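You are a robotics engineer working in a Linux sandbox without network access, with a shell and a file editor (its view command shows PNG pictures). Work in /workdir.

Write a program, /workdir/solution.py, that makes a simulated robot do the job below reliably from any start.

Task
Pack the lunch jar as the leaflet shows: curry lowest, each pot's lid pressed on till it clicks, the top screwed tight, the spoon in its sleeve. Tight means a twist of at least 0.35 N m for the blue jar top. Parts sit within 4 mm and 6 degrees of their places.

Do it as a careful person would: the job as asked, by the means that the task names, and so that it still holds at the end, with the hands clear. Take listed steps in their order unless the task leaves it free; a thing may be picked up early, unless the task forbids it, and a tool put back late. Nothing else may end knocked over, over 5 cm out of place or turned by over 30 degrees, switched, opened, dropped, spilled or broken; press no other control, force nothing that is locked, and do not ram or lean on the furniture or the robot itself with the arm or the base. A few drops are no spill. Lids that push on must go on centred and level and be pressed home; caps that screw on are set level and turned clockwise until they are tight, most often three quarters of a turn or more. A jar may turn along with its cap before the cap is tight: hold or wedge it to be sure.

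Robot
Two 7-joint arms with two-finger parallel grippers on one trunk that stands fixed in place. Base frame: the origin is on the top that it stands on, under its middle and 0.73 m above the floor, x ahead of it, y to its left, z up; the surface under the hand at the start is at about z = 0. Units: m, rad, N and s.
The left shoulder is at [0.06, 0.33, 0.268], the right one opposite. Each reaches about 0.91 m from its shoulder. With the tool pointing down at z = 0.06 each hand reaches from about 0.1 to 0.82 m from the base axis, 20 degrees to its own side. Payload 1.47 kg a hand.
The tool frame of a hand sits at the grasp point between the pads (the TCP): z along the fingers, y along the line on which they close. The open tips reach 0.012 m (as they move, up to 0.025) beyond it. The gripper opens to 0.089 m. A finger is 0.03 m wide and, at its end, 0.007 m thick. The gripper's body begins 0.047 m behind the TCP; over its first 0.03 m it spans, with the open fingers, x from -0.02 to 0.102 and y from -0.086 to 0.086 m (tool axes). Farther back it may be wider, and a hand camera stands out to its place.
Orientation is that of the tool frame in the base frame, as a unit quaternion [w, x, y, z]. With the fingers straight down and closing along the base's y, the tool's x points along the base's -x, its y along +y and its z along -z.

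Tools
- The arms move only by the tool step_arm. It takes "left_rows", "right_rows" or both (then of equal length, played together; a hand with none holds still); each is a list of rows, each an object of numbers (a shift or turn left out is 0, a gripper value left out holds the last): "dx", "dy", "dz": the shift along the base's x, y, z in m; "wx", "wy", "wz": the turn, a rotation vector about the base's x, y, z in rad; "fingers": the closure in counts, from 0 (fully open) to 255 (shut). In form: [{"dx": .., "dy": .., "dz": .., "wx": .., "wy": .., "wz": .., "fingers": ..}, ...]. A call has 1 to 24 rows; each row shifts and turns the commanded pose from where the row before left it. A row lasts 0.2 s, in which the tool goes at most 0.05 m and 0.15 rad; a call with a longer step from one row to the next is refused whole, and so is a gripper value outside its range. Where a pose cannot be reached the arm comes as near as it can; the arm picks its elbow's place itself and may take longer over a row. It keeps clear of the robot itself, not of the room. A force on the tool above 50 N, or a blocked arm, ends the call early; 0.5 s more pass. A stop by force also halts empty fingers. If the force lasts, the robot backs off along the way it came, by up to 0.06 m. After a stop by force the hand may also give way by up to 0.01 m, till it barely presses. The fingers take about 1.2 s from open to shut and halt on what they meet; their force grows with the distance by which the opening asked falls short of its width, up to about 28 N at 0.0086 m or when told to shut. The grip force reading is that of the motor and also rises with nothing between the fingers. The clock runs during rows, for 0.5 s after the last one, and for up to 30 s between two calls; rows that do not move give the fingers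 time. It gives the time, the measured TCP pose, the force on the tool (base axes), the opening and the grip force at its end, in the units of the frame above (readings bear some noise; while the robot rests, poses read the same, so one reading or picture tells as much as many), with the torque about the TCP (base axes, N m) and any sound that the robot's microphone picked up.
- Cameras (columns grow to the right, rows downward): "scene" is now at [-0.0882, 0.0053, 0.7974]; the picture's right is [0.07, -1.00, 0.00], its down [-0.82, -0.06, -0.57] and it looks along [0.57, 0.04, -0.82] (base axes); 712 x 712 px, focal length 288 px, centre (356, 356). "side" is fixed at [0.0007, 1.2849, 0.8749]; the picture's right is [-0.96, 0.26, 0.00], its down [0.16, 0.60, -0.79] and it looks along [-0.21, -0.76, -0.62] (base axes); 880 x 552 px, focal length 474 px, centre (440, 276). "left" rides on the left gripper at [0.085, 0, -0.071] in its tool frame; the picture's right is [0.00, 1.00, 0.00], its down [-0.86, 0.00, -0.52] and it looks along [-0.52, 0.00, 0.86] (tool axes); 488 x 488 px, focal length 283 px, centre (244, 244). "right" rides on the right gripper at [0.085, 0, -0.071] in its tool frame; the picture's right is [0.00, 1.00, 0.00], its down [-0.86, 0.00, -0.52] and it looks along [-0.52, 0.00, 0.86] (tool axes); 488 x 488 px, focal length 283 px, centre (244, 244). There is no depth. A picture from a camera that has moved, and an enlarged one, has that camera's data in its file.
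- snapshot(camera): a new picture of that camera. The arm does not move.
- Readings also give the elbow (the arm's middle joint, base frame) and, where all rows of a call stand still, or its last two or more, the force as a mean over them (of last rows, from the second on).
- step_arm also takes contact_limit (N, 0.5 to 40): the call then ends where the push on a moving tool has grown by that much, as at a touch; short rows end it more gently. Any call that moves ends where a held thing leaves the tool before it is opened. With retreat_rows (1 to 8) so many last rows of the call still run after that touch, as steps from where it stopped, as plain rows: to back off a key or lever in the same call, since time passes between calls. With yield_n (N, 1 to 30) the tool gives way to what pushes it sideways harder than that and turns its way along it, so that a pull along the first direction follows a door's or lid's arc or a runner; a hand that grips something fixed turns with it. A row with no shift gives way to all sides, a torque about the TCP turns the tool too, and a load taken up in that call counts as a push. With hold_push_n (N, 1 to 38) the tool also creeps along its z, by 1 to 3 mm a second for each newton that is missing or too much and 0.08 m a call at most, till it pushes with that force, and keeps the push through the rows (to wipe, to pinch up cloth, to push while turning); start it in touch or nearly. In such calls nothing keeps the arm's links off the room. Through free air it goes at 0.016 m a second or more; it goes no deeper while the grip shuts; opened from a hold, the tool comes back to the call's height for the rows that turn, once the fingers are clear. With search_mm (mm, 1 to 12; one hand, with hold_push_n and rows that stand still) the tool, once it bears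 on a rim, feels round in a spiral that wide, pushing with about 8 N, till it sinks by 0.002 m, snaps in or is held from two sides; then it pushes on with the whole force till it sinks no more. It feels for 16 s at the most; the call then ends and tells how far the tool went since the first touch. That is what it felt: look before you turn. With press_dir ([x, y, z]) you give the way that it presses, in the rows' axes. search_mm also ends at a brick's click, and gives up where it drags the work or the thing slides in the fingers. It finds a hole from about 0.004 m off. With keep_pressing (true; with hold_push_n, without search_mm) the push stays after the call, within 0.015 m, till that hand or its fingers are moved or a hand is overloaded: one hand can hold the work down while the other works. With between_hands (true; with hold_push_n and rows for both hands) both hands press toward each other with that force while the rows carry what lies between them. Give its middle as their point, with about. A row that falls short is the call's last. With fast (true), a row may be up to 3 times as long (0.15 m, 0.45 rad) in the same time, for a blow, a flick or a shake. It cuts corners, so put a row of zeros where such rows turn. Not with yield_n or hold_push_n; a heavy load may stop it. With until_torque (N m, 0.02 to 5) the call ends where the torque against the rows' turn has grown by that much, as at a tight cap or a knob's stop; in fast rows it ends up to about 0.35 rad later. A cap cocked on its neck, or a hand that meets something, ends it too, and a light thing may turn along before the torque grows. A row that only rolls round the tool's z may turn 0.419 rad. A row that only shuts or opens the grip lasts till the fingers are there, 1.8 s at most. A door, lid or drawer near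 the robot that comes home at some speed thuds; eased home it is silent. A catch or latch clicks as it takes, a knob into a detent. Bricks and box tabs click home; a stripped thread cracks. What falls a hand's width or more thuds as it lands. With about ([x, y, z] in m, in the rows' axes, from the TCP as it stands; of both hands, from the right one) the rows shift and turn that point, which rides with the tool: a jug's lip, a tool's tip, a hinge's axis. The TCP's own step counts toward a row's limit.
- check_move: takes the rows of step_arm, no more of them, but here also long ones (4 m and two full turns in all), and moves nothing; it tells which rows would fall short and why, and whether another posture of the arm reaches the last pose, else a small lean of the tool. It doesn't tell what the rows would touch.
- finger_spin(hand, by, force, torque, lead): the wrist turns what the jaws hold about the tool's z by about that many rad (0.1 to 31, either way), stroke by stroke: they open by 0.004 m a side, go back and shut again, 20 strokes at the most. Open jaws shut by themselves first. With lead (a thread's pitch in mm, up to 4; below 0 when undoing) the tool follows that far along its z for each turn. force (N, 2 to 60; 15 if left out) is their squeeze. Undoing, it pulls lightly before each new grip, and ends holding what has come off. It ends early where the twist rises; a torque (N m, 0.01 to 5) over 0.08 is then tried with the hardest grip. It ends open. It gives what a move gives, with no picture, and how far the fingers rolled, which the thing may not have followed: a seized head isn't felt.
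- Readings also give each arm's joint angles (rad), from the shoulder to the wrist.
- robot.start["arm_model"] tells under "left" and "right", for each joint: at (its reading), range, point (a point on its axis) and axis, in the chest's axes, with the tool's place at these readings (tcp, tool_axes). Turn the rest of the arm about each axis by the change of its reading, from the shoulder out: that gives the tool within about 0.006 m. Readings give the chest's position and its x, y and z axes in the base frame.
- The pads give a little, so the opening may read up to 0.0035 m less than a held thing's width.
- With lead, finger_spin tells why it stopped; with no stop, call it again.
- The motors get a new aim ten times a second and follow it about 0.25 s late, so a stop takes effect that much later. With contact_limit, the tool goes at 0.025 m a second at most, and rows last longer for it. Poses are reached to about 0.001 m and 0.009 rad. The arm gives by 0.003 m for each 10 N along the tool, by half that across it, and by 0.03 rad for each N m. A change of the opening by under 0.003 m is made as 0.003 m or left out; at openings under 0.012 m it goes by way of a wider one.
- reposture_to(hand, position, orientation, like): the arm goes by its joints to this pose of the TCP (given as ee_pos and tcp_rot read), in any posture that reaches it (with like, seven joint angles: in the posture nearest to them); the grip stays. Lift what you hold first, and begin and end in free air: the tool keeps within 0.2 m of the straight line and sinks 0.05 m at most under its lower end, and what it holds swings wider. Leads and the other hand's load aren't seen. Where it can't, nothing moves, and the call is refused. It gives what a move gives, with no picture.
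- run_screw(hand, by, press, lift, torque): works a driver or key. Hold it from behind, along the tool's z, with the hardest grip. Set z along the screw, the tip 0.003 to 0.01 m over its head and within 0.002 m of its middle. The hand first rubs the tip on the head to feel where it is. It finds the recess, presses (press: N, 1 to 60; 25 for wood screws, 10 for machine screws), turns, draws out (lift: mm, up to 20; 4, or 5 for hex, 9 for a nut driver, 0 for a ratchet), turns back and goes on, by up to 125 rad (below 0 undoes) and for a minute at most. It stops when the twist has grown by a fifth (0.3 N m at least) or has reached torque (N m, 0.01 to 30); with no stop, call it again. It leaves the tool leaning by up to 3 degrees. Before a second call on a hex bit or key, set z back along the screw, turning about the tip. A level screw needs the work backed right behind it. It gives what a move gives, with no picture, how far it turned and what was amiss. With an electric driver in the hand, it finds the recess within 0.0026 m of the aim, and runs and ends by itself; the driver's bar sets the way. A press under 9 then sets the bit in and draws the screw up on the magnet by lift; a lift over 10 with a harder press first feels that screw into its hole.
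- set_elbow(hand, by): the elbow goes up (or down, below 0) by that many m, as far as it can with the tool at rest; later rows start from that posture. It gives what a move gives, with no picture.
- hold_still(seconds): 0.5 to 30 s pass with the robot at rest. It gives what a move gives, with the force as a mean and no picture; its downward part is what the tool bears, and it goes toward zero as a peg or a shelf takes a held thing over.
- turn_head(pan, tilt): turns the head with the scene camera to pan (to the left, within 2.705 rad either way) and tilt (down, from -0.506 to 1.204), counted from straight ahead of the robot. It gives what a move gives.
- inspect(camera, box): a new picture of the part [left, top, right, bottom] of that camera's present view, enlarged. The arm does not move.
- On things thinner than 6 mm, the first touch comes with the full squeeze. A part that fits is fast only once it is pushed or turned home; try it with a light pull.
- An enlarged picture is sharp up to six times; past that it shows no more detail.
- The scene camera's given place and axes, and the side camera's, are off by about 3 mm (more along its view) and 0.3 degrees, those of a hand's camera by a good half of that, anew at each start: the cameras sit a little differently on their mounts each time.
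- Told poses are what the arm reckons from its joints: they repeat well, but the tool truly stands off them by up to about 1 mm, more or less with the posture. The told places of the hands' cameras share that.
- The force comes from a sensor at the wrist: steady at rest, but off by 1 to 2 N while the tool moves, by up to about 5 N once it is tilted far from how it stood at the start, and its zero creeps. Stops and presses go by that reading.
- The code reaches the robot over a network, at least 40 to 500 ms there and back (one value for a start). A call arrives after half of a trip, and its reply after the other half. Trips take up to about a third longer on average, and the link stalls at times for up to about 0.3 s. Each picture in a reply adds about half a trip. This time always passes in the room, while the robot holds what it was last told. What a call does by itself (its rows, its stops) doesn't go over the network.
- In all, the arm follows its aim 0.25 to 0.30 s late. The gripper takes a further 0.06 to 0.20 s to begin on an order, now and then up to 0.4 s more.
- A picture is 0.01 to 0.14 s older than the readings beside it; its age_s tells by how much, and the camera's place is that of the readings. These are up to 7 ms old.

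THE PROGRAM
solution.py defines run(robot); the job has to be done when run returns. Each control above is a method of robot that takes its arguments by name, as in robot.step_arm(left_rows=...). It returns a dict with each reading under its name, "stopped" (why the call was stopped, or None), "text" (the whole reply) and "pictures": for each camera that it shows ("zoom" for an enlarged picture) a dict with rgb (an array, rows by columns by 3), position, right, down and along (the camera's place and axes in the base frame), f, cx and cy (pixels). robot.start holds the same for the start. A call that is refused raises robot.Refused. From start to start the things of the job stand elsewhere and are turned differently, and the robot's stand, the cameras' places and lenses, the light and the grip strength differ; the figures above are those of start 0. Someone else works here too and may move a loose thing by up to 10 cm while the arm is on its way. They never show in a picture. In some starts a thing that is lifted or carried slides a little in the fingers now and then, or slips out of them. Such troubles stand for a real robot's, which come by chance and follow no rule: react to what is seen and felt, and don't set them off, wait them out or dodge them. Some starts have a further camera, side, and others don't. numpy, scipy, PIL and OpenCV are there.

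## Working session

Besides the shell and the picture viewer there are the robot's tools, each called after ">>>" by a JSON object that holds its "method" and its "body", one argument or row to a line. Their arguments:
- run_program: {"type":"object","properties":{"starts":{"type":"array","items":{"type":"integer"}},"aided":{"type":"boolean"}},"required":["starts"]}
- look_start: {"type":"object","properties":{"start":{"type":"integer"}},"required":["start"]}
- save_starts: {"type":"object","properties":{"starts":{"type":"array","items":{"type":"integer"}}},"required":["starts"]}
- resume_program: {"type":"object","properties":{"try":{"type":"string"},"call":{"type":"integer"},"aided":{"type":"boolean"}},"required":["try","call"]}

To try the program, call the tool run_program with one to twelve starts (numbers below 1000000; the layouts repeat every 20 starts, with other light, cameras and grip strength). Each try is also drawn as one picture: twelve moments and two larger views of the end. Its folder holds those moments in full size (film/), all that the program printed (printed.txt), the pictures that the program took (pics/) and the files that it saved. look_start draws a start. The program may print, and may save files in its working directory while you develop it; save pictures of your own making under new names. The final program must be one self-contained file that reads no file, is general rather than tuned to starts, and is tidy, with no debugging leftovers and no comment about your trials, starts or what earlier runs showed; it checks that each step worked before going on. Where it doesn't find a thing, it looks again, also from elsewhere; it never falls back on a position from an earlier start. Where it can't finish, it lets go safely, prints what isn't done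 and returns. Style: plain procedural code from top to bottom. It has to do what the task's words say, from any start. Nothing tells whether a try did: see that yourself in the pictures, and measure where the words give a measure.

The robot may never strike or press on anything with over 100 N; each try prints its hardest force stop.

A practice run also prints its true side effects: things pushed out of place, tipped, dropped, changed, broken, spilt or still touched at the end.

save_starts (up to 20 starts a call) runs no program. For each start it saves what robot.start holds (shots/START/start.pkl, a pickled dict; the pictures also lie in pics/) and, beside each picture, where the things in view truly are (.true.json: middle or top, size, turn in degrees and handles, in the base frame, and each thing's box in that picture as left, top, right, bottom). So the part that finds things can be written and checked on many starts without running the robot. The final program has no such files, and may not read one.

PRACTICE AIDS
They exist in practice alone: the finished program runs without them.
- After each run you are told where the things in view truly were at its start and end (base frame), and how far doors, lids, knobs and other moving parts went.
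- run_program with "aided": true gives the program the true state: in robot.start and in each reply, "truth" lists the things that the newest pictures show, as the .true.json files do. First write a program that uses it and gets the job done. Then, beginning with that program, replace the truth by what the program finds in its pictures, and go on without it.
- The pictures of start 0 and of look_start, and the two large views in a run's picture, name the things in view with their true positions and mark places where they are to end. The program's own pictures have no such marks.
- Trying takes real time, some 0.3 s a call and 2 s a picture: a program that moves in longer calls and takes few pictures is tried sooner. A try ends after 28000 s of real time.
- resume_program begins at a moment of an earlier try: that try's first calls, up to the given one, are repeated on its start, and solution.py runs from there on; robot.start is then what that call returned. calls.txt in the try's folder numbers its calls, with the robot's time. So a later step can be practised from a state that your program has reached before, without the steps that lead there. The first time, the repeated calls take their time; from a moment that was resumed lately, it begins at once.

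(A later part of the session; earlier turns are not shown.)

```bash
cd /workdir && ls && cat build.sh && wc -l src/*.py && cat tail_spoon.py && cat sl.sh lg.sh
```

```text
build.sh
c1.txt
c2.txt
data.py
dev.py
ed.py
jarviews.pkl
lg.sh
lib0.py
mont.py
o.png
p1.py
p2.py
p3.py
pb1.py
pb2.py
pb3.py
pics
probe.py
probe289.py
rp.py
runs
shots
show.py
sl.sh
slides.py
solution.py
solution_a_backup.txt
src
src_v1
st_fold.py
st_move.py
st_slip.py
st_top.py
start0
stats.py
t1.py
t10.py
t11.py
t12.py
t13.py
t14.py
t15.py
t16.py
t17.py
t18.py
t19.py
t2.py
t20.py
t21.py
t22.py
t23.py
t24.py
t25.py
t26.py
t27.py
t28.py
t29.py
t3.py
t30.py
t31.py
t32.py
t33.py
t34.py
t4.py
t5.py
t6.py
t7.py
t8.py
t9.py
t_228.py
t_289.py
t_cal.py
t_cover.py
t_fl.py
t_mem.py
t_plan.py
t_plan2.py
t_plan20.py
t_str.py
t_str2.py
t_swing.py
tail_drop.py
tail_slip.py
tail_spoon.py
tail_trouble.py
tmp1.png
vt.py
#!/bin/bash
# build.sh [final]
cd /workdir
if [ "$1" = final ]; then cat src/[a-g]_*.py | grep -v '#D$' > solution.py; else cat src/[a-g]_*.py src/z_debug.py > solution.py; fi
python -c "import solution" && wc -l solution.py
   74 src/a_head.py
  283 src/b_arm.py
  138 src/c_move.py
  235 src/d_see.py
  267 src/e_look.py
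  477 src/f_act.py
   65 src/g_run.py
   53 src/run_collect.py
   39 src/z_debug.py
 1631 total


import random
DROPS = 4
_run, _look_round = run, look_round
def look_round(robot, goal, rolls):
    """test only: also record enlarged views of the lying spoon"""
    if goal["purpose"] != "to look for the spoon":
        return _look_round(robot, goal, rolls)
    views = []
    for roll in rolls:
        views += _look_round(robot, goal, [roll])
        spot = at_height(goal["position"], BOARD_TOP)
        dbg("ZOOM", spot)
        enlarged(robot, goal["hand"], views[-1], spot + 0.07 * np.array([heading(a) for a in YAWS]))
    return views
def drop_spoon(robot):
    """test only: draw the spoon from the sleeve and let it fall somewhere on its usual way"""
    lowest = TOP_SEAT + TOP_DISC + 0.004 + TIP_REACH - SPOON_GRIP
    spoon = {"position": in_sleeve(lowest), "axes": world["jar"]["axes"]}
    options = [(hand, spoon["position"] + UP * SPOON_GRIP, spoon["axes"] @ pointing_down(t), 0) for hand in HANDS for t in (np.pi / 2, -np.pi / 2)]
    goal = choose(options, 0.02, "jar", None)
    hand = goal["hand"]
    set_fingers(robot, hand, 0.02)
    travel(robot, goal, goal["position"][2] + 0.05)
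    go_to(robot, hand, goal["position"], goal["axes"])
    set_fingers(robot, hand, 0.0)
    go_to(robot, hand, goal["position"] + UP * 0.085)
    share = random.choice([0.0, 0.1, 0.2, 0.4, 0.7, 0.9])
    way = world["stand"]["position"] - spoon["position"]
    place = at_height(spoon["position"] + share * way + 0.012 * spoon["axes"][:, 0], goal["position"][2] + 0.085)
    move_by(robot, hand, place - tool_pose(hand)[0], UP * random.uniform(-0.5, 0.5))
    speed = random.uniform(0, 0.012) * heading(np.arctan2(-way[1], -way[0]) + random.uniform(-1.5, 1.5))
    row = {"dx": float(speed[0]), "dy": float(speed[1])}
    step(robot, hand, [{"fingers": 210, **row}, row, row, row])
    dbg("LET FALL", share, tool_pose(hand)[0])
    del resting_on["spoon"]
    world["spoon"] = {"position": at_height(tool_pose(hand)[0], BOARD_TOP), "axes": np.eye(3)}
    lost.add("spoon"); fallen.add("spoon"); del tried[:]
def run(robot):
    global start_afresh
    _run(robot)
    start_afresh = lambda robot: None
    random.seed(int(1e4 * sum(robot.start["left_joint angles"]) + 1e7 * robot.start["pictures"]["scene"]["rgb"].mean()))
    for k in range(DROPS):
        if "spoon" not in resting_on:
            break
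        drop_spoon(robot)
        _run(robot)
        look_over_table(robot)
        s, j = TRUTH.get("lunch spoon"), TRUTH.get("lunch jar")
        dbg("RESULT", "spoon" in resting_on, s and (s["centre"], s["yaw"], s["tilt"]), j and j["yaw"])
#!/bin/bash
# sl.sh RUN [FROM] [N] : the spoon's lines of a log
awk -v a=${2:-0} '/LET FALL|spoon slipped/{p=1} p && $1>=a' runs/$1/log.txt | grep -E "LET FALL|RESULT|lying|TROUBLE|plan to (pick|hold|take|lay)|down" | sed 's/the force on the tool changed by as much as was[a-z ]*/touch/; s/  */ /g; s/reposture_to was refused: it found no way there; nothing moved/REFUSED/; s/plan to //; s/ the spoon//' | awk '{k=$0; sub(/^[0-9]+ [0-9]+s /,"",k)} {print $1,k}' | cut -c1-${W:-135} | head -${3:-20}
#!/bin/bash
# lg.sh RUN FROM TO : log lines of calls FROM..TO
awk -v a=${2:-0} -v b=${3:-9999} '$1>=a && $1<=b' /workdir/runs/$1/log.txt | sed 's/the force on the tool changed by as much as was[a-z ]*/touch/; s/ (left hand)//; s/ (right hand)//; s/  */ /g' | cut -c1-${W:-170}
```

```bash
cd /workdir && cat src/a_head.py src/b_arm.py src/c_move.py
```

```text
"""Pack the lunch jar as its leaflet shows.

Each lid is taken by its bar, set into its pot and pressed till it clicks; the
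pot is then carried into the jar by that bar (curry, rice, relish).  The top is
screwed on against the wrist's torque reading and the spoon goes in the sleeve.
Things are found with the head camera and measured with the hand cameras.
"""
import cv2
import numpy as np
from scipy.spatial.transform import Rotation

ORDER = ("yellow", "green", "red")   # curry, rice, relish
ROUND_THINGS = ("top", "jar", "green lid", "red lid", "yellow lid", "green pot", "red pot", "yellow pot")

# Sizes of the parts, in metres.
BOARD_TOP, BOARD_SIZE = 0.012, (0.26, 0.66)
LID_R, RECESS_R, BAR_WIDTH = 0.045, 0.0383, 0.014
LID_HEIGHT, FLANGE, RECESS_DEPTH = 0.014, 0.004, 0.011
POT_R, POT_INNER_R = 0.045, 0.0418
POT_HEIGHT = {"yellow": 0.040, "green": 0.036, "red": 0.026}
JAR_R, NECK_R, MOUTH_R = 0.052, 0.049, 0.047
JAR_HEIGHT, JAR_SHOULDER, JAR_FLOOR = 0.104, 0.091, 0.008
TOP_R, TOP_SHOULDER, TOP_DISC, TOP_HEIGHT = 0.053, 0.033, 0.036, 0.053
KNOB_R, KNOB_SHOULDER = 0.024, 0.0505
TOP_START, TOP_SEAT, THREAD_PITCH = 0.100, 0.0925, 0.004   # the top's foot over the jar's: set on, and tight
SLEEVE_HEIGHT, SLEEVE_FOOT, SLEEVE_FLOOR = 0.065, 0.008, 0.012
SLEEVE_R, SLEEVE_WIDTH = 0.066, 0.022
SLOT_R, SLOT_WIDTH, SLOT_DEPTH = 0.060, 0.015, 0.005
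SPOON_LENGTH, HANDLE_WIDTH, HANDLE_THICKNESS = 0.128, 0.014, 0.003
BOWL_WIDTH, BOWL_LENGTH, BOWL_DEPTH, BOWL_RIM = 0.034, 0.046, 0.007, 0.0025
STAND_SIZE, STAND_ON_BOARD = np.array([0.023, 0.036, 0.029]), np.array([0.065, -0.265, BOARD_TOP])
FREE_SPOT = np.array([0.03, 0.22, BOARD_TOP])   # a part of the board that is bare once the jar is packed
TIGHTENING = 0.55   # N m, well over the 0.35 that counts as tight
TROUBLES = 10       # so many are put up with before the job is given up

# How colour changes across an edge, as a step in the logarithms of red, green and blue.
BRIGHT, ANY = np.array([0.58, 0.58, 0.58]), np.zeros(3)
HUE = {"yellow": np.array([0.5, 0.7, -0.5]), "green": np.array([-0.4, 0.85, 0.0]), "red": np.array([0.7, -0.5, -0.4]),
       "blue": np.array([-0.7, 0.0, 0.7]), "wood": np.array([0.7, 0.0, -0.7]), "pale": np.array([-0.3, 0.1, 0.95])}
COLOUR_RANGE = {   # hue in degrees with its spread, and the least saturation
    "yellow": (47, 14, 0.12), "green": (105, 42, 0.2), "red": (0, 16, 0.3), "blue": (222, 30, 0.25)}
TABLE = ((0.08, -0.56), (0.62, 0.62))   # the part of the table that is searched
BATCH = 200   # so many poses are scored at once, which bounds the memory used
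LOOKOUTS = ((0, 0.0), (1, 0.0), (-1, 0.0), (1, 2.5), (-1, -2.5))   # the board's end, and the camera's side

# The robot.
HANDS = ("left", "right")
SIDE = {"left": 1.0, "right": -1.0}
FULL_OPENING, LID_OPENING, KNOB_OPENING, VIEW_OPENING = 0.0888, 0.028, 0.066, 0.05
TIP_REACH = 0.024        # how far the half-shut fingertips stand out from the TCP
SPOON_GRIP = 0.118       # how far the TCP is from the spoon's tip when the pads hold its bowl
HANDOVER = np.array([0.4, 0.0, 0.24])   # free air between the arms
DEEPEST_IN_JAR = 0.033   # how far the TCP can go under the jar's rim before the fingers' links meet it
FINGER = [(0.015, 0.0, TIP_REACH), (0.015, 0.008, TIP_REACH), (0.018, 0.0, -0.012), (0.018, 0.018, -0.012),
          (0.02, 0.0, -0.047), (0.02, 0.055, -0.047)]   # half width, way out from the pad, z
ELBOW_ROOM = {"left": 0.34, "right": 0.14}   # the right arm has a wall beside it
PARKED = np.array([0.0, -0.8, 0.0, 1.3, 0.0, 1.7])   # joint angles, but for the wrist's roll
UP = np.array([0.0, 0.0, 1.0])
X, Y, Z, ROLL, PITCH, YAW = np.eye(6)
FLIP = np.diag([1.0, -1.0, -1.0])
YAWS = np.arange(12) * np.pi / 6
ANY_YAW = [(yaw, 0) for yaw in YAWS]   # yaws to choose from, each with its cost

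readings = {}     # the robot's latest readings
arms = {}         # each arm's model and its camera's mounting error
head_error = np.zeros(3)   # how far off the head camera sees things
world = {}        # where each thing was last seen: the middle of its foot, and its axes
held = {}         # what is in a hand, and how it sits in the tool's axes
resting_on = {}   # for each thing that has been put in its place, what it is in or on
fastened = set()  # the lids that have clicked, and the top once it is tight
lost = set(ROUND_THINGS)   # the things that have to be found anew
fallen = set()    # the things that have slipped from the fingers and not been taken again
sounds = []       # what the microphone has picked up
tried = []        # the plans made so far, so that a second try comes from another side


# ---------------------------------------------------------------- geometry

def turn(rotvec):
    return Rotation.from_rotvec(rotvec).as_matrix()


def rotvec_of(matrix):
    return Rotation.from_matrix(matrix).as_rotvec()


def heading(yaw):
    return np.array([np.cos(yaw), np.sin(yaw), 0.0])


def yaw_of(axes):
    return float(np.arctan2(axes[1, 0], axes[0, 0]))


def tilt_of(axes):
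    """Angle between a frame's z and the vertical, up or down."""
    return float(np.arccos(min(1.0, abs(axes[2, 2]))))


def wrap(angle):
    return (angle + np.pi) % (2 * np.pi) - np.pi


def pointing_down(yaw):
    """Tool axes with the fingers down and the camera on the side given by yaw."""
    return turn(UP * yaw) @ FLIP


def lying(yaw):
    """The spoon's axes when it lies hollow side up with its bowl toward yaw."""
    return np.column_stack([UP, np.cross(heading(yaw), UP), heading(yaw)])


def at_height(point, z):
    return np.array([point[0], point[1], z])


def apart(a, b):
    return float(np.hypot(a[0] - b[0], a[1] - b[1]))


# ---------------------------------------------------------------- arm model and planning

def load_arms(start):
    chest = np.array(start["chest position"])
    for hand in HANDS:
        model = start["arm_model"][hand]
        axes = np.array(model["axis"])
        arms[hand] = {"at": np.array(model["at"]), "range": np.array(model["range"]),
                      "point": np.array(model["point"]) + chest, "tcp": np.array(model["tcp"]) + chest,
                      "axis": axes / np.linalg.norm(axes, axis=1, keepdims=True),
                      "tool": np.array(model["tool_axes"]).T, "lens error": np.zeros(3), "calibrated": False}


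def chain(hand, joints):
    """TCP, tool axes, joint points and joint axes for each row of joint angles."""
    arm = arms[hand]
    rot, shift = np.tile(np.eye(3), (len(joints), 1, 1)), np.zeros((len(joints), 3))
    points, axes = [], []
    for point, axis, angle in zip(arm["point"], arm["axis"], (joints - arm["at"]).T):
        points.append(rot @ point + shift)
        axes.append(rot @ axis)
        skew = np.cross(np.eye(3), axis)
        rot = rot @ (np.eye(3) + np.sin(angle)[:, None, None] * skew
                     + (1 - np.cos(angle))[:, None, None] * (skew @ skew))
        shift = points[-1] - rot @ point
    return rot @ arm["tcp"] + shift, rot @ arm["tool"], np.stack(points, 1), np.stack(axes, 1)


def converge(hand, joints, position, axes, steps, locked=None):
    """Least-motion inverse kinematics, the way the arm itself follows rows."""
    for _ in range(steps):
        tcp, tool, points, joint_axes = chain(hand, joints)
        jacobian = np.concatenate([np.cross(joint_axes, tcp[:, None] - points), 0.3 * joint_axes], 2)
        if locked is not None:
            jacobian[:, locked] = 0
        error = np.hstack([position - tcp, 0.15 * np.cross(tool, axes, axis=-2).sum(-1)])
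        gram = jacobian.transpose(0, 2, 1) @ jacobian + 1e-5 * np.eye(6)
        change = (jacobian @ np.linalg.solve(gram, error[..., None]))[..., 0]
        joints = joints + change / np.maximum(1, np.abs(change).max(1, keepdims=True) / 0.4)
    return joints, np.linalg.norm(error, axis=1) < 0.001


def postures(hand, position, axes):
    """Joint angles that give a pose, over the swing of the elbow."""
    arm = arms[hand]
    reach = position - arm["point"][0]
    joints = np.tile([0.0, -0.4, 0.0, 2.3, 0.0, 1.3, 0.0], (15, 1))
    joints[:, 2] = np.linspace(-1.4, 1.4, 15)
    for joint in (0, 6):
        tcp, tool, _, joint_axes = chain(hand, joints)
        now, wanted = (tcp - arm["point"][0], reach) if joint == 0 else (tool[:, :, 0], axes[:, 0])
        yaw = np.arctan2(wanted[1], wanted[0]) - np.arctan2(now[:, 1], now[:, 0])
        joints[:, joint] += wrap(yaw) * np.sign(joint_axes[:, joint, 2])
    joints, reached = converge(hand, joints, position, axes, 25, locked=2)
    return wrap(joints[reached] - arm["range"].mean(1)) + arm["range"].mean(1)


def cylinders_of(name):
    """A thing as upright cylinders: the middle of each one's top, from the thing's foot, and its radius."""
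    colour, _, kind = name.rpartition(" ")
    return {"lid": [(UP * LID_HEIGHT, LID_R)], "pot": [(UP * POT_HEIGHT.get(colour, 0), POT_R)],
            "top": [(UP * TOP_DISC, TOP_R), (UP * TOP_HEIGHT, KNOB_R)],
            "jar": [(UP * JAR_HEIGHT, JAR_R), (np.array([SLOT_R, 0, SLEEVE_HEIGHT]), SLEEVE_WIDTH / 2)],
            "spoon": [(UP * SPOON_LENGTH, BOWL_WIDTH / 2)], "stand": [(UP * STAND_SIZE[2], 0.021)]}[kind]


def base_of(name):
    """The thing at the bottom of the stack that a thing is part of."""
    return base_of(resting_on[name]) if name in resting_on else name


def shift_stack(name, shift):
    """Note that a thing has moved, and with it all of the stack that it is part of."""
    for other, thing in world.items():
        if base_of(other) == base_of(name):
            thing["position"] = thing["position"] + shift


def place_for(name):
    """What a round thing goes in or on, and the height of its foot over that one's foot when it is there."""
    colour, _, kind = name.rpartition(" ")
    if kind == "lid":
        return colour + " pot", lid_seat(colour)
    if kind == "pot":
        return "jar", JAR_FLOOR + sum(POT_HEIGHT[each] + FLANGE for each in ORDER[:ORDER.index(colour)])
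    return "jar", TOP_START


def note_seated(name):
    """Note that a round thing is in its place."""
    target, height = place_for(name)
    shift_stack(name, world[target]["position"] + UP * height - world[name]["position"])
    resting_on[name] = target


def is_held(name):
    return bool(held) and base_of(name) == base_of(held["name"])


def lies_under(name, target):
    """Whether a thing is in a target's stack, or has the target lying on it."""
    if target is None or base_of(name) == base_of(target):
        return target is not None
    places = [world[each]["position"] + cylinders_of(each)[0][0] for each in (name, target)]
    return target in ROUND_THINGS and apart(*places) < 0.06 and places[0][2] < places[1][2]


def obstacles(target=None):
    """Upright cylinders (x, y, radius, top) for the head's post and the things, but for a target's stack."""
    found = [(0.0, 0.0, 0.06, 0.8), (0.05, 0.0, 0.045, 0.12)]
    for name, thing in world.items():
        if name != "board" and not is_held(name) and not lies_under(name, target):
            for top, radius in cylinders_of(name):
                x, y, z = thing["position"] + thing["axes"] @ top
                found.append((x, y, radius, z))
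    return np.array(found)


def stands_near(hand):
    """Upright cylinders for both arms' stands and for the inner side of the other arm's shoulder."""
    x, y, _ = arms[hand]["point"][0]
    return np.array([(x, each, 0.078, 0.34) for each in (y, -y, SIDE[hand] * 0.028 - y)])


def way_to_room(hand, position):
    """The level direction that draws a stretched arm in, and leads a bent one away from the nearer stand."""
    if abs(readings[hand + "_joint angles"][3]) < 0.7:
        way = arms[hand]["point"][0] - position
    else:
        way = min((position - arms[each]["point"][0] for each in HANDS), key=np.linalg.norm)
    return at_height(way, 0.0) / apart(way, ANY)


def hand_points(opening):
    """Points on the outside of a hand, in tool axes."""
    half = opening / 2
    corners = [(0.015, half + 0.008, TIP_REACH), (0.015, half + 0.016, -0.005),
               (0.018, half + 0.042, -0.035), (0.04, 0.06, -0.05), (0.045, 0.045, -0.16),
               (0.06, 0.025, -0.09), (0.045, 0.045, -0.26)]
    points = [(sx * x, sy * y, z) for x, y, z in corners for sx in (-1, 1) for sy in (-1, 1)]
    points += [(0.0, sy * (half + 0.044), -0.04) for sy in (-1, 1)]   # the fingers' knuckles
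    points += [(x, y, z) for x in (0.07, 0.102) for y in (-0.02, 0.02) for z in (-0.055, -0.095)]   # the camera
    return np.array(points)


def lid_seat(colour):
    """The height of a closed lid's foot over its pot's foot."""
    return POT_HEIGHT[colour] + FLANGE - LID_HEIGHT


def outline(name):
    """Points round the top and the foot of a thing, with the pot under a lid, from the thing's foot."""
    top, radius = cylinders_of(name)[0]
    rim = np.array([radius * heading(a) for a in np.linspace(0, 2 * np.pi, 16, endpoint=False)])
    foot = rim
    if name.endswith("lid"):
        foot = rim - UP * lid_seat(name.split()[0]) if name in resting_on else rim * POT_INNER_R / LID_R
    return np.vstack([rim + top, foot])


def load_points():
    """The outline of what is held, in tool axes."""
    return held["position"] + outline(held["name"]) @ held["axes"].T


def shape_of(hand, opening):
    """Points on the outside of a hand and of what it holds, in tool axes."""
    return np.vstack([hand_points(opening), load_points()]) if hand == held.get("hand") else hand_points(opening)


def clearance(points, cylinders):
    """Least distance from each set of points to the cylinders and to the leaflets behind the board."""
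    radial = np.linalg.norm(points[..., None, :2] - cylinders[:, :2], axis=-1) - cylinders[:, 2]
    above = points[..., None, 2] - cylinders[:, 3]
    gap = np.where((radial > 0) & (above > 0), np.hypot(radial, above), np.maximum(radial, above)).min(-1)
    foot = world["board"]["back"] if "board" in world else np.inf
    slope = 0.87 * (foot - points[..., 0]) + 0.5 * points[..., 2]
    return np.minimum(gap, np.maximum(slope, points[..., 2] - 0.28)).min(-1)


def posture_cost(hand, joints, shape, cylinders):
    """How awkward each posture is; infinite where it is out of range or too near to something."""
    arm = arms[hand]
    tcp, tool, points, _ = chain(hand, joints)
    margin = np.minimum(joints - arm["range"][:, 0], arm["range"][:, 1] - joints)
    links = np.concatenate([points[:, 2:5], points[:, 3:4] + (points[:, 4:5] - points[:, 3:4])
                            * np.array([0.25, 0.5, 0.75])[:, None]], 1)
    outboard = (SIDE[hand] * (links[..., 1] - arm["point"][0][1])).max(1) - ELBOW_ROOM[hand]
    to_head = np.linalg.norm(links[..., :2] - [-0.02, 0.0], axis=-1).min(1)
    outside = tcp[:, None] + shape @ tool.transpose(0, 2, 1)
    room, to_stands = clearance(outside, cylinders), clearance(outside, stands_near(hand))
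    cramped = (joints[:, 3] > 3.0) & (np.abs(joints[:, 2]) > 0.5)   # the arm may then swing its elbow round
    cost = (0.5 * joints[:, 2] ** 2 + 0.02 * joints[:, 6] ** 2 + 2 * np.maximum(0, 1 - margin / 0.3).sum(1)
            + 3 * np.maximum(0, 1 + outboard / 0.07) + 3 * np.maximum(0, 1 - (to_head - 0.1) / 0.08)
            + 4 * np.maximum(0, 1 - np.minimum(room, to_stands) / 0.03) + 3000 * np.maximum(0, 0.004 - to_stands)
            + 12 * np.maximum(0, 1 - joints[:, 3]) + 15 * cramped)
    allowed = ((margin.min(1) > 0.04) & (outboard < 0) & (to_head > 0.1) & (links[..., 2].min(1) > 0.13)
               & (joints[:, 3] > 0.9) & (room > 0.004) & (to_stands > -0.01))
    return np.where(allowed, cost, np.inf)


def likeness(plan, hand, axes):
    """The cost of doing as an earlier plan did: with the same hand, the same lean, or both and the same roll."""
    same = np.abs(plan["axes"] - axes).max(0) < 0.06
    return 1.5 * same[2] + (plan["hand"] == hand) * (1.5 + 3 * same.all())


def choose(options, opening, target, purpose):
    """The best plan among tool poses given as (hand, position, axes, extra cost); the target may be touched."""
    cylinders, best = obstacles(target), {"cost": np.inf}
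    for hand, position, axes, extra in sorted(options, key=lambda option: option[3]):
        if extra > best["cost"]:
            break
        joints = postures(hand, position, axes)
        if len(joints) == 0:
            continue
        across = max(0.0, -SIDE[hand] * position[1] - 0.05)
        repeats = sum(likeness(each, hand, axes) for each in tried
                      if purpose and each["purpose"] == purpose and apart(each["position"], position) < 0.02)
        costs = posture_cost(hand, joints, shape_of(hand, opening), cylinders) + extra + 10 * across + repeats
        posture = joints[np.argmin(costs)]
        cost = costs.min() + 0.1 * np.abs(posture - readings[hand + "_joint angles"]).sum()
        if cost < best["cost"]:
            best = {"purpose": purpose, "hand": hand, "position": position, "axes": axes, "joints": posture,
                    "cost": cost}
    if not np.isfinite(best["cost"]):
        raise RuntimeError(f"no hand has room {purpose or 'to look'}")
    dbg("plan", purpose, best["hand"], round(best["cost"], 1), best["joints"].round(2), "tilt %.0f" % np.degrees(tilt_of(best["axes"])))  #D
    tried.append(best)
    return best


def rolled(goal, roll):
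    """An upright plan with the wrist's roll set to an angle."""
    joints = np.append(goal["joints"][:6], roll)
    return {**goal, "joints": joints, "axes": pointing_down(yaw_of(chain(goal["hand"], joints[None])[1][0]))}


# ---------------------------------------------------------------- moving

def call(robot, control, **arguments):
    """Use one of the robot's controls and keep the readings that it gives; a refused call is asked again."""
    for tries_left in (2, 1, 0):
        try:
            reply = getattr(robot, control)(**arguments)
            break
        except robot.Refused as refusal:
            dbg("REFUSED", control, refusal)  #D
            if not tries_left:
                raise RuntimeError(f"{control} was refused: {refusal}")
    reply["stopped"] = reply["stopped"] or next((key for key in reply if "out of reach" in key), None)
    readings.update(reply)
    sounds.append(str(reply.get("heard")))
    trace(control, arguments, reply)  #D
    check_grip()
    return reply


def tool_pose(hand):
    w, x, y, z = readings[hand + "_tcp_rot"]
    return np.array(readings[hand + "_ee_pos"]), Rotation.from_quat([x, y, z, w]).as_matrix()


def opening_of(hand):
    return readings[hand + "_gripper_width"]


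def check_grip():
    """If the fingers have shut on nothing, the load has fallen, most likely on the board under them."""
    if held and opening_of(held["hand"]) < held["width"] - 0.004:
        name, base, below = held["name"], base_of(held["name"]), tool_pose(held["hand"])[0]
        held.clear()
        shift_stack(base, at_height(below, BOARD_TOP) - world[base]["position"])
        lost.add(name)
        fallen.add(name)
        raise RuntimeError(f"the {name} slipped from the fingers")


def step(robot, hand, rows, **options):
    return call(robot, "step_arm", **{hand + "_rows": rows}, **options)


def set_fingers(robot, hand, opening):
    """Open the fingers to a width; 0 shuts them with the full squeeze."""
    step(robot, hand, [{"fingers": round(255 * (1 - opening / FULL_OPENING))}])


def rows_for(shift, spin, pace):
    count = max(1, int(np.ceil(max(np.linalg.norm(shift) / pace, np.linalg.norm(spin) / 0.1))))
    keys = ("dx", "dy", "dz", "wx", "wy", "wz")
    return [dict(zip(keys, (np.concatenate([shift, spin]) / count).tolist()))] * count


def move_by(robot, hand, shift, spin=ANY, touch=None, pace=0.02):
    """Move in a straight line; with touch (N), stop at a contact.  True if it got there."""
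    rows = rows_for(shift, spin, pace)
    for first in range(0, len(rows), 24):
        options = {"contact_limit": touch} if touch else {}
        if step(robot, hand, rows[first:first + 24], **options)["stopped"]:
            return False
    return True


def move_to(robot, hand, position, axes=None, touch=None, pace=0.02):
    here, now = tool_pose(hand)
    spin = ANY if axes is None else rotvec_of(axes @ now.T)
    return move_by(robot, hand, position - here, spin, touch, pace)


def go_to(robot, hand, position, axes=None, touch=None):
    """Move in a straight line through what should be free air."""
    if not move_to(robot, hand, position, axes, touch):
        raise RuntimeError(f"the {hand} hand was stopped: {readings['stopped']}")


def rise_to(robot, hand, z):
    """Lift a hand to a height at least, going on after a stop, and aside where the arm cannot go straight up."""
    for _ in range(5):
        here = tool_pose(hand)[0]
        if here[2] > z - 0.003 or move_to(robot, hand, at_height(here, z)):
            return
        if "out of reach" in readings["stopped"]:
            move_by(robot, hand, 0.015 * way_to_room(hand, here), touch=4)
    raise RuntimeError(f"the {hand} hand cannot rise: {readings['stopped']}")


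def swing_to(robot, hand, position, axes, joints):
    """Go by the joints to a pose in a chosen posture."""
    x, y, z, w = Rotation.from_matrix(axes).as_quat()
    reply = call(robot, "reposture_to", hand=hand, position=position.tolist(),
                 orientation=[w, x, y, z], like=joints.tolist())
    if reply["stopped"]:
        raise RuntimeError(f"the {hand} arm was stopped: {reply['stopped']}")


def followed(hand, joints, first, last, axes):
    """The postures that the arm takes as its tool moves along a straight line."""
    way = [np.array(joints)]
    for position in np.linspace(first, last, 9)[1:]:
        way.append(converge(hand, way[-1][None], position, axes, 3)[0][0])
    return np.array(way)


def travel(robot, goal, least, back=0.0):
    """Bring a hand over a planned pose, or back from there, at the lowest clear height from least up."""
    hand, axes = goal["hand"], goal["axes"]
    for other in HANDS:
        if other not in (hand, held.get("hand")):
            park(robot, other)
    here, now = tool_pose(hand)
    shape = shape_of(hand, opening_of(hand))
    for z in np.arange(least, 0.5, 0.015):
        over = at_height(goal["position"], z)
        place = over - back * heading(yaw_of(axes))
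        first = followed(hand, readings[hand + "_joint angles"], here, at_height(here, max(z, here[2])), now)[-1]
        last = followed(hand, followed(hand, goal["joints"], goal["position"], over, axes)[-1], over, place, axes)
        tcp, tool, _, _ = chain(hand, np.vstack([np.linspace(first, last[-1], 30), last]))
        if clearance(tcp[:, None] + shape @ tool.transpose(0, 2, 1), obstacles()).min() > 0.018:
            break
    else:
        raise RuntimeError(f"the {hand} hand has no clear way")
    if np.linalg.norm(tcp[-1] - place) > 0.002:
        raise RuntimeError(f"the {hand} hand cannot reach so far")
    rise_to(robot, hand, z)
    swing_to(robot, hand, place, axes, last[-1])


def park(robot, hand):
    """Draw an arm up and back, out of the other's way and of the head camera's view."""
    joints = np.append(PARKED, np.clip(readings[hand + "_joint angles"][6], -2.0, 2.0))
    tcp, tool, _, _ = chain(hand, joints[None])
    if np.linalg.norm(tool_pose(hand)[0] - tcp[0]) > 0.02:
        rise_to(robot, hand, 0.26)
        swing_to(robot, hand, tcp[0], tool[0], joints)
```

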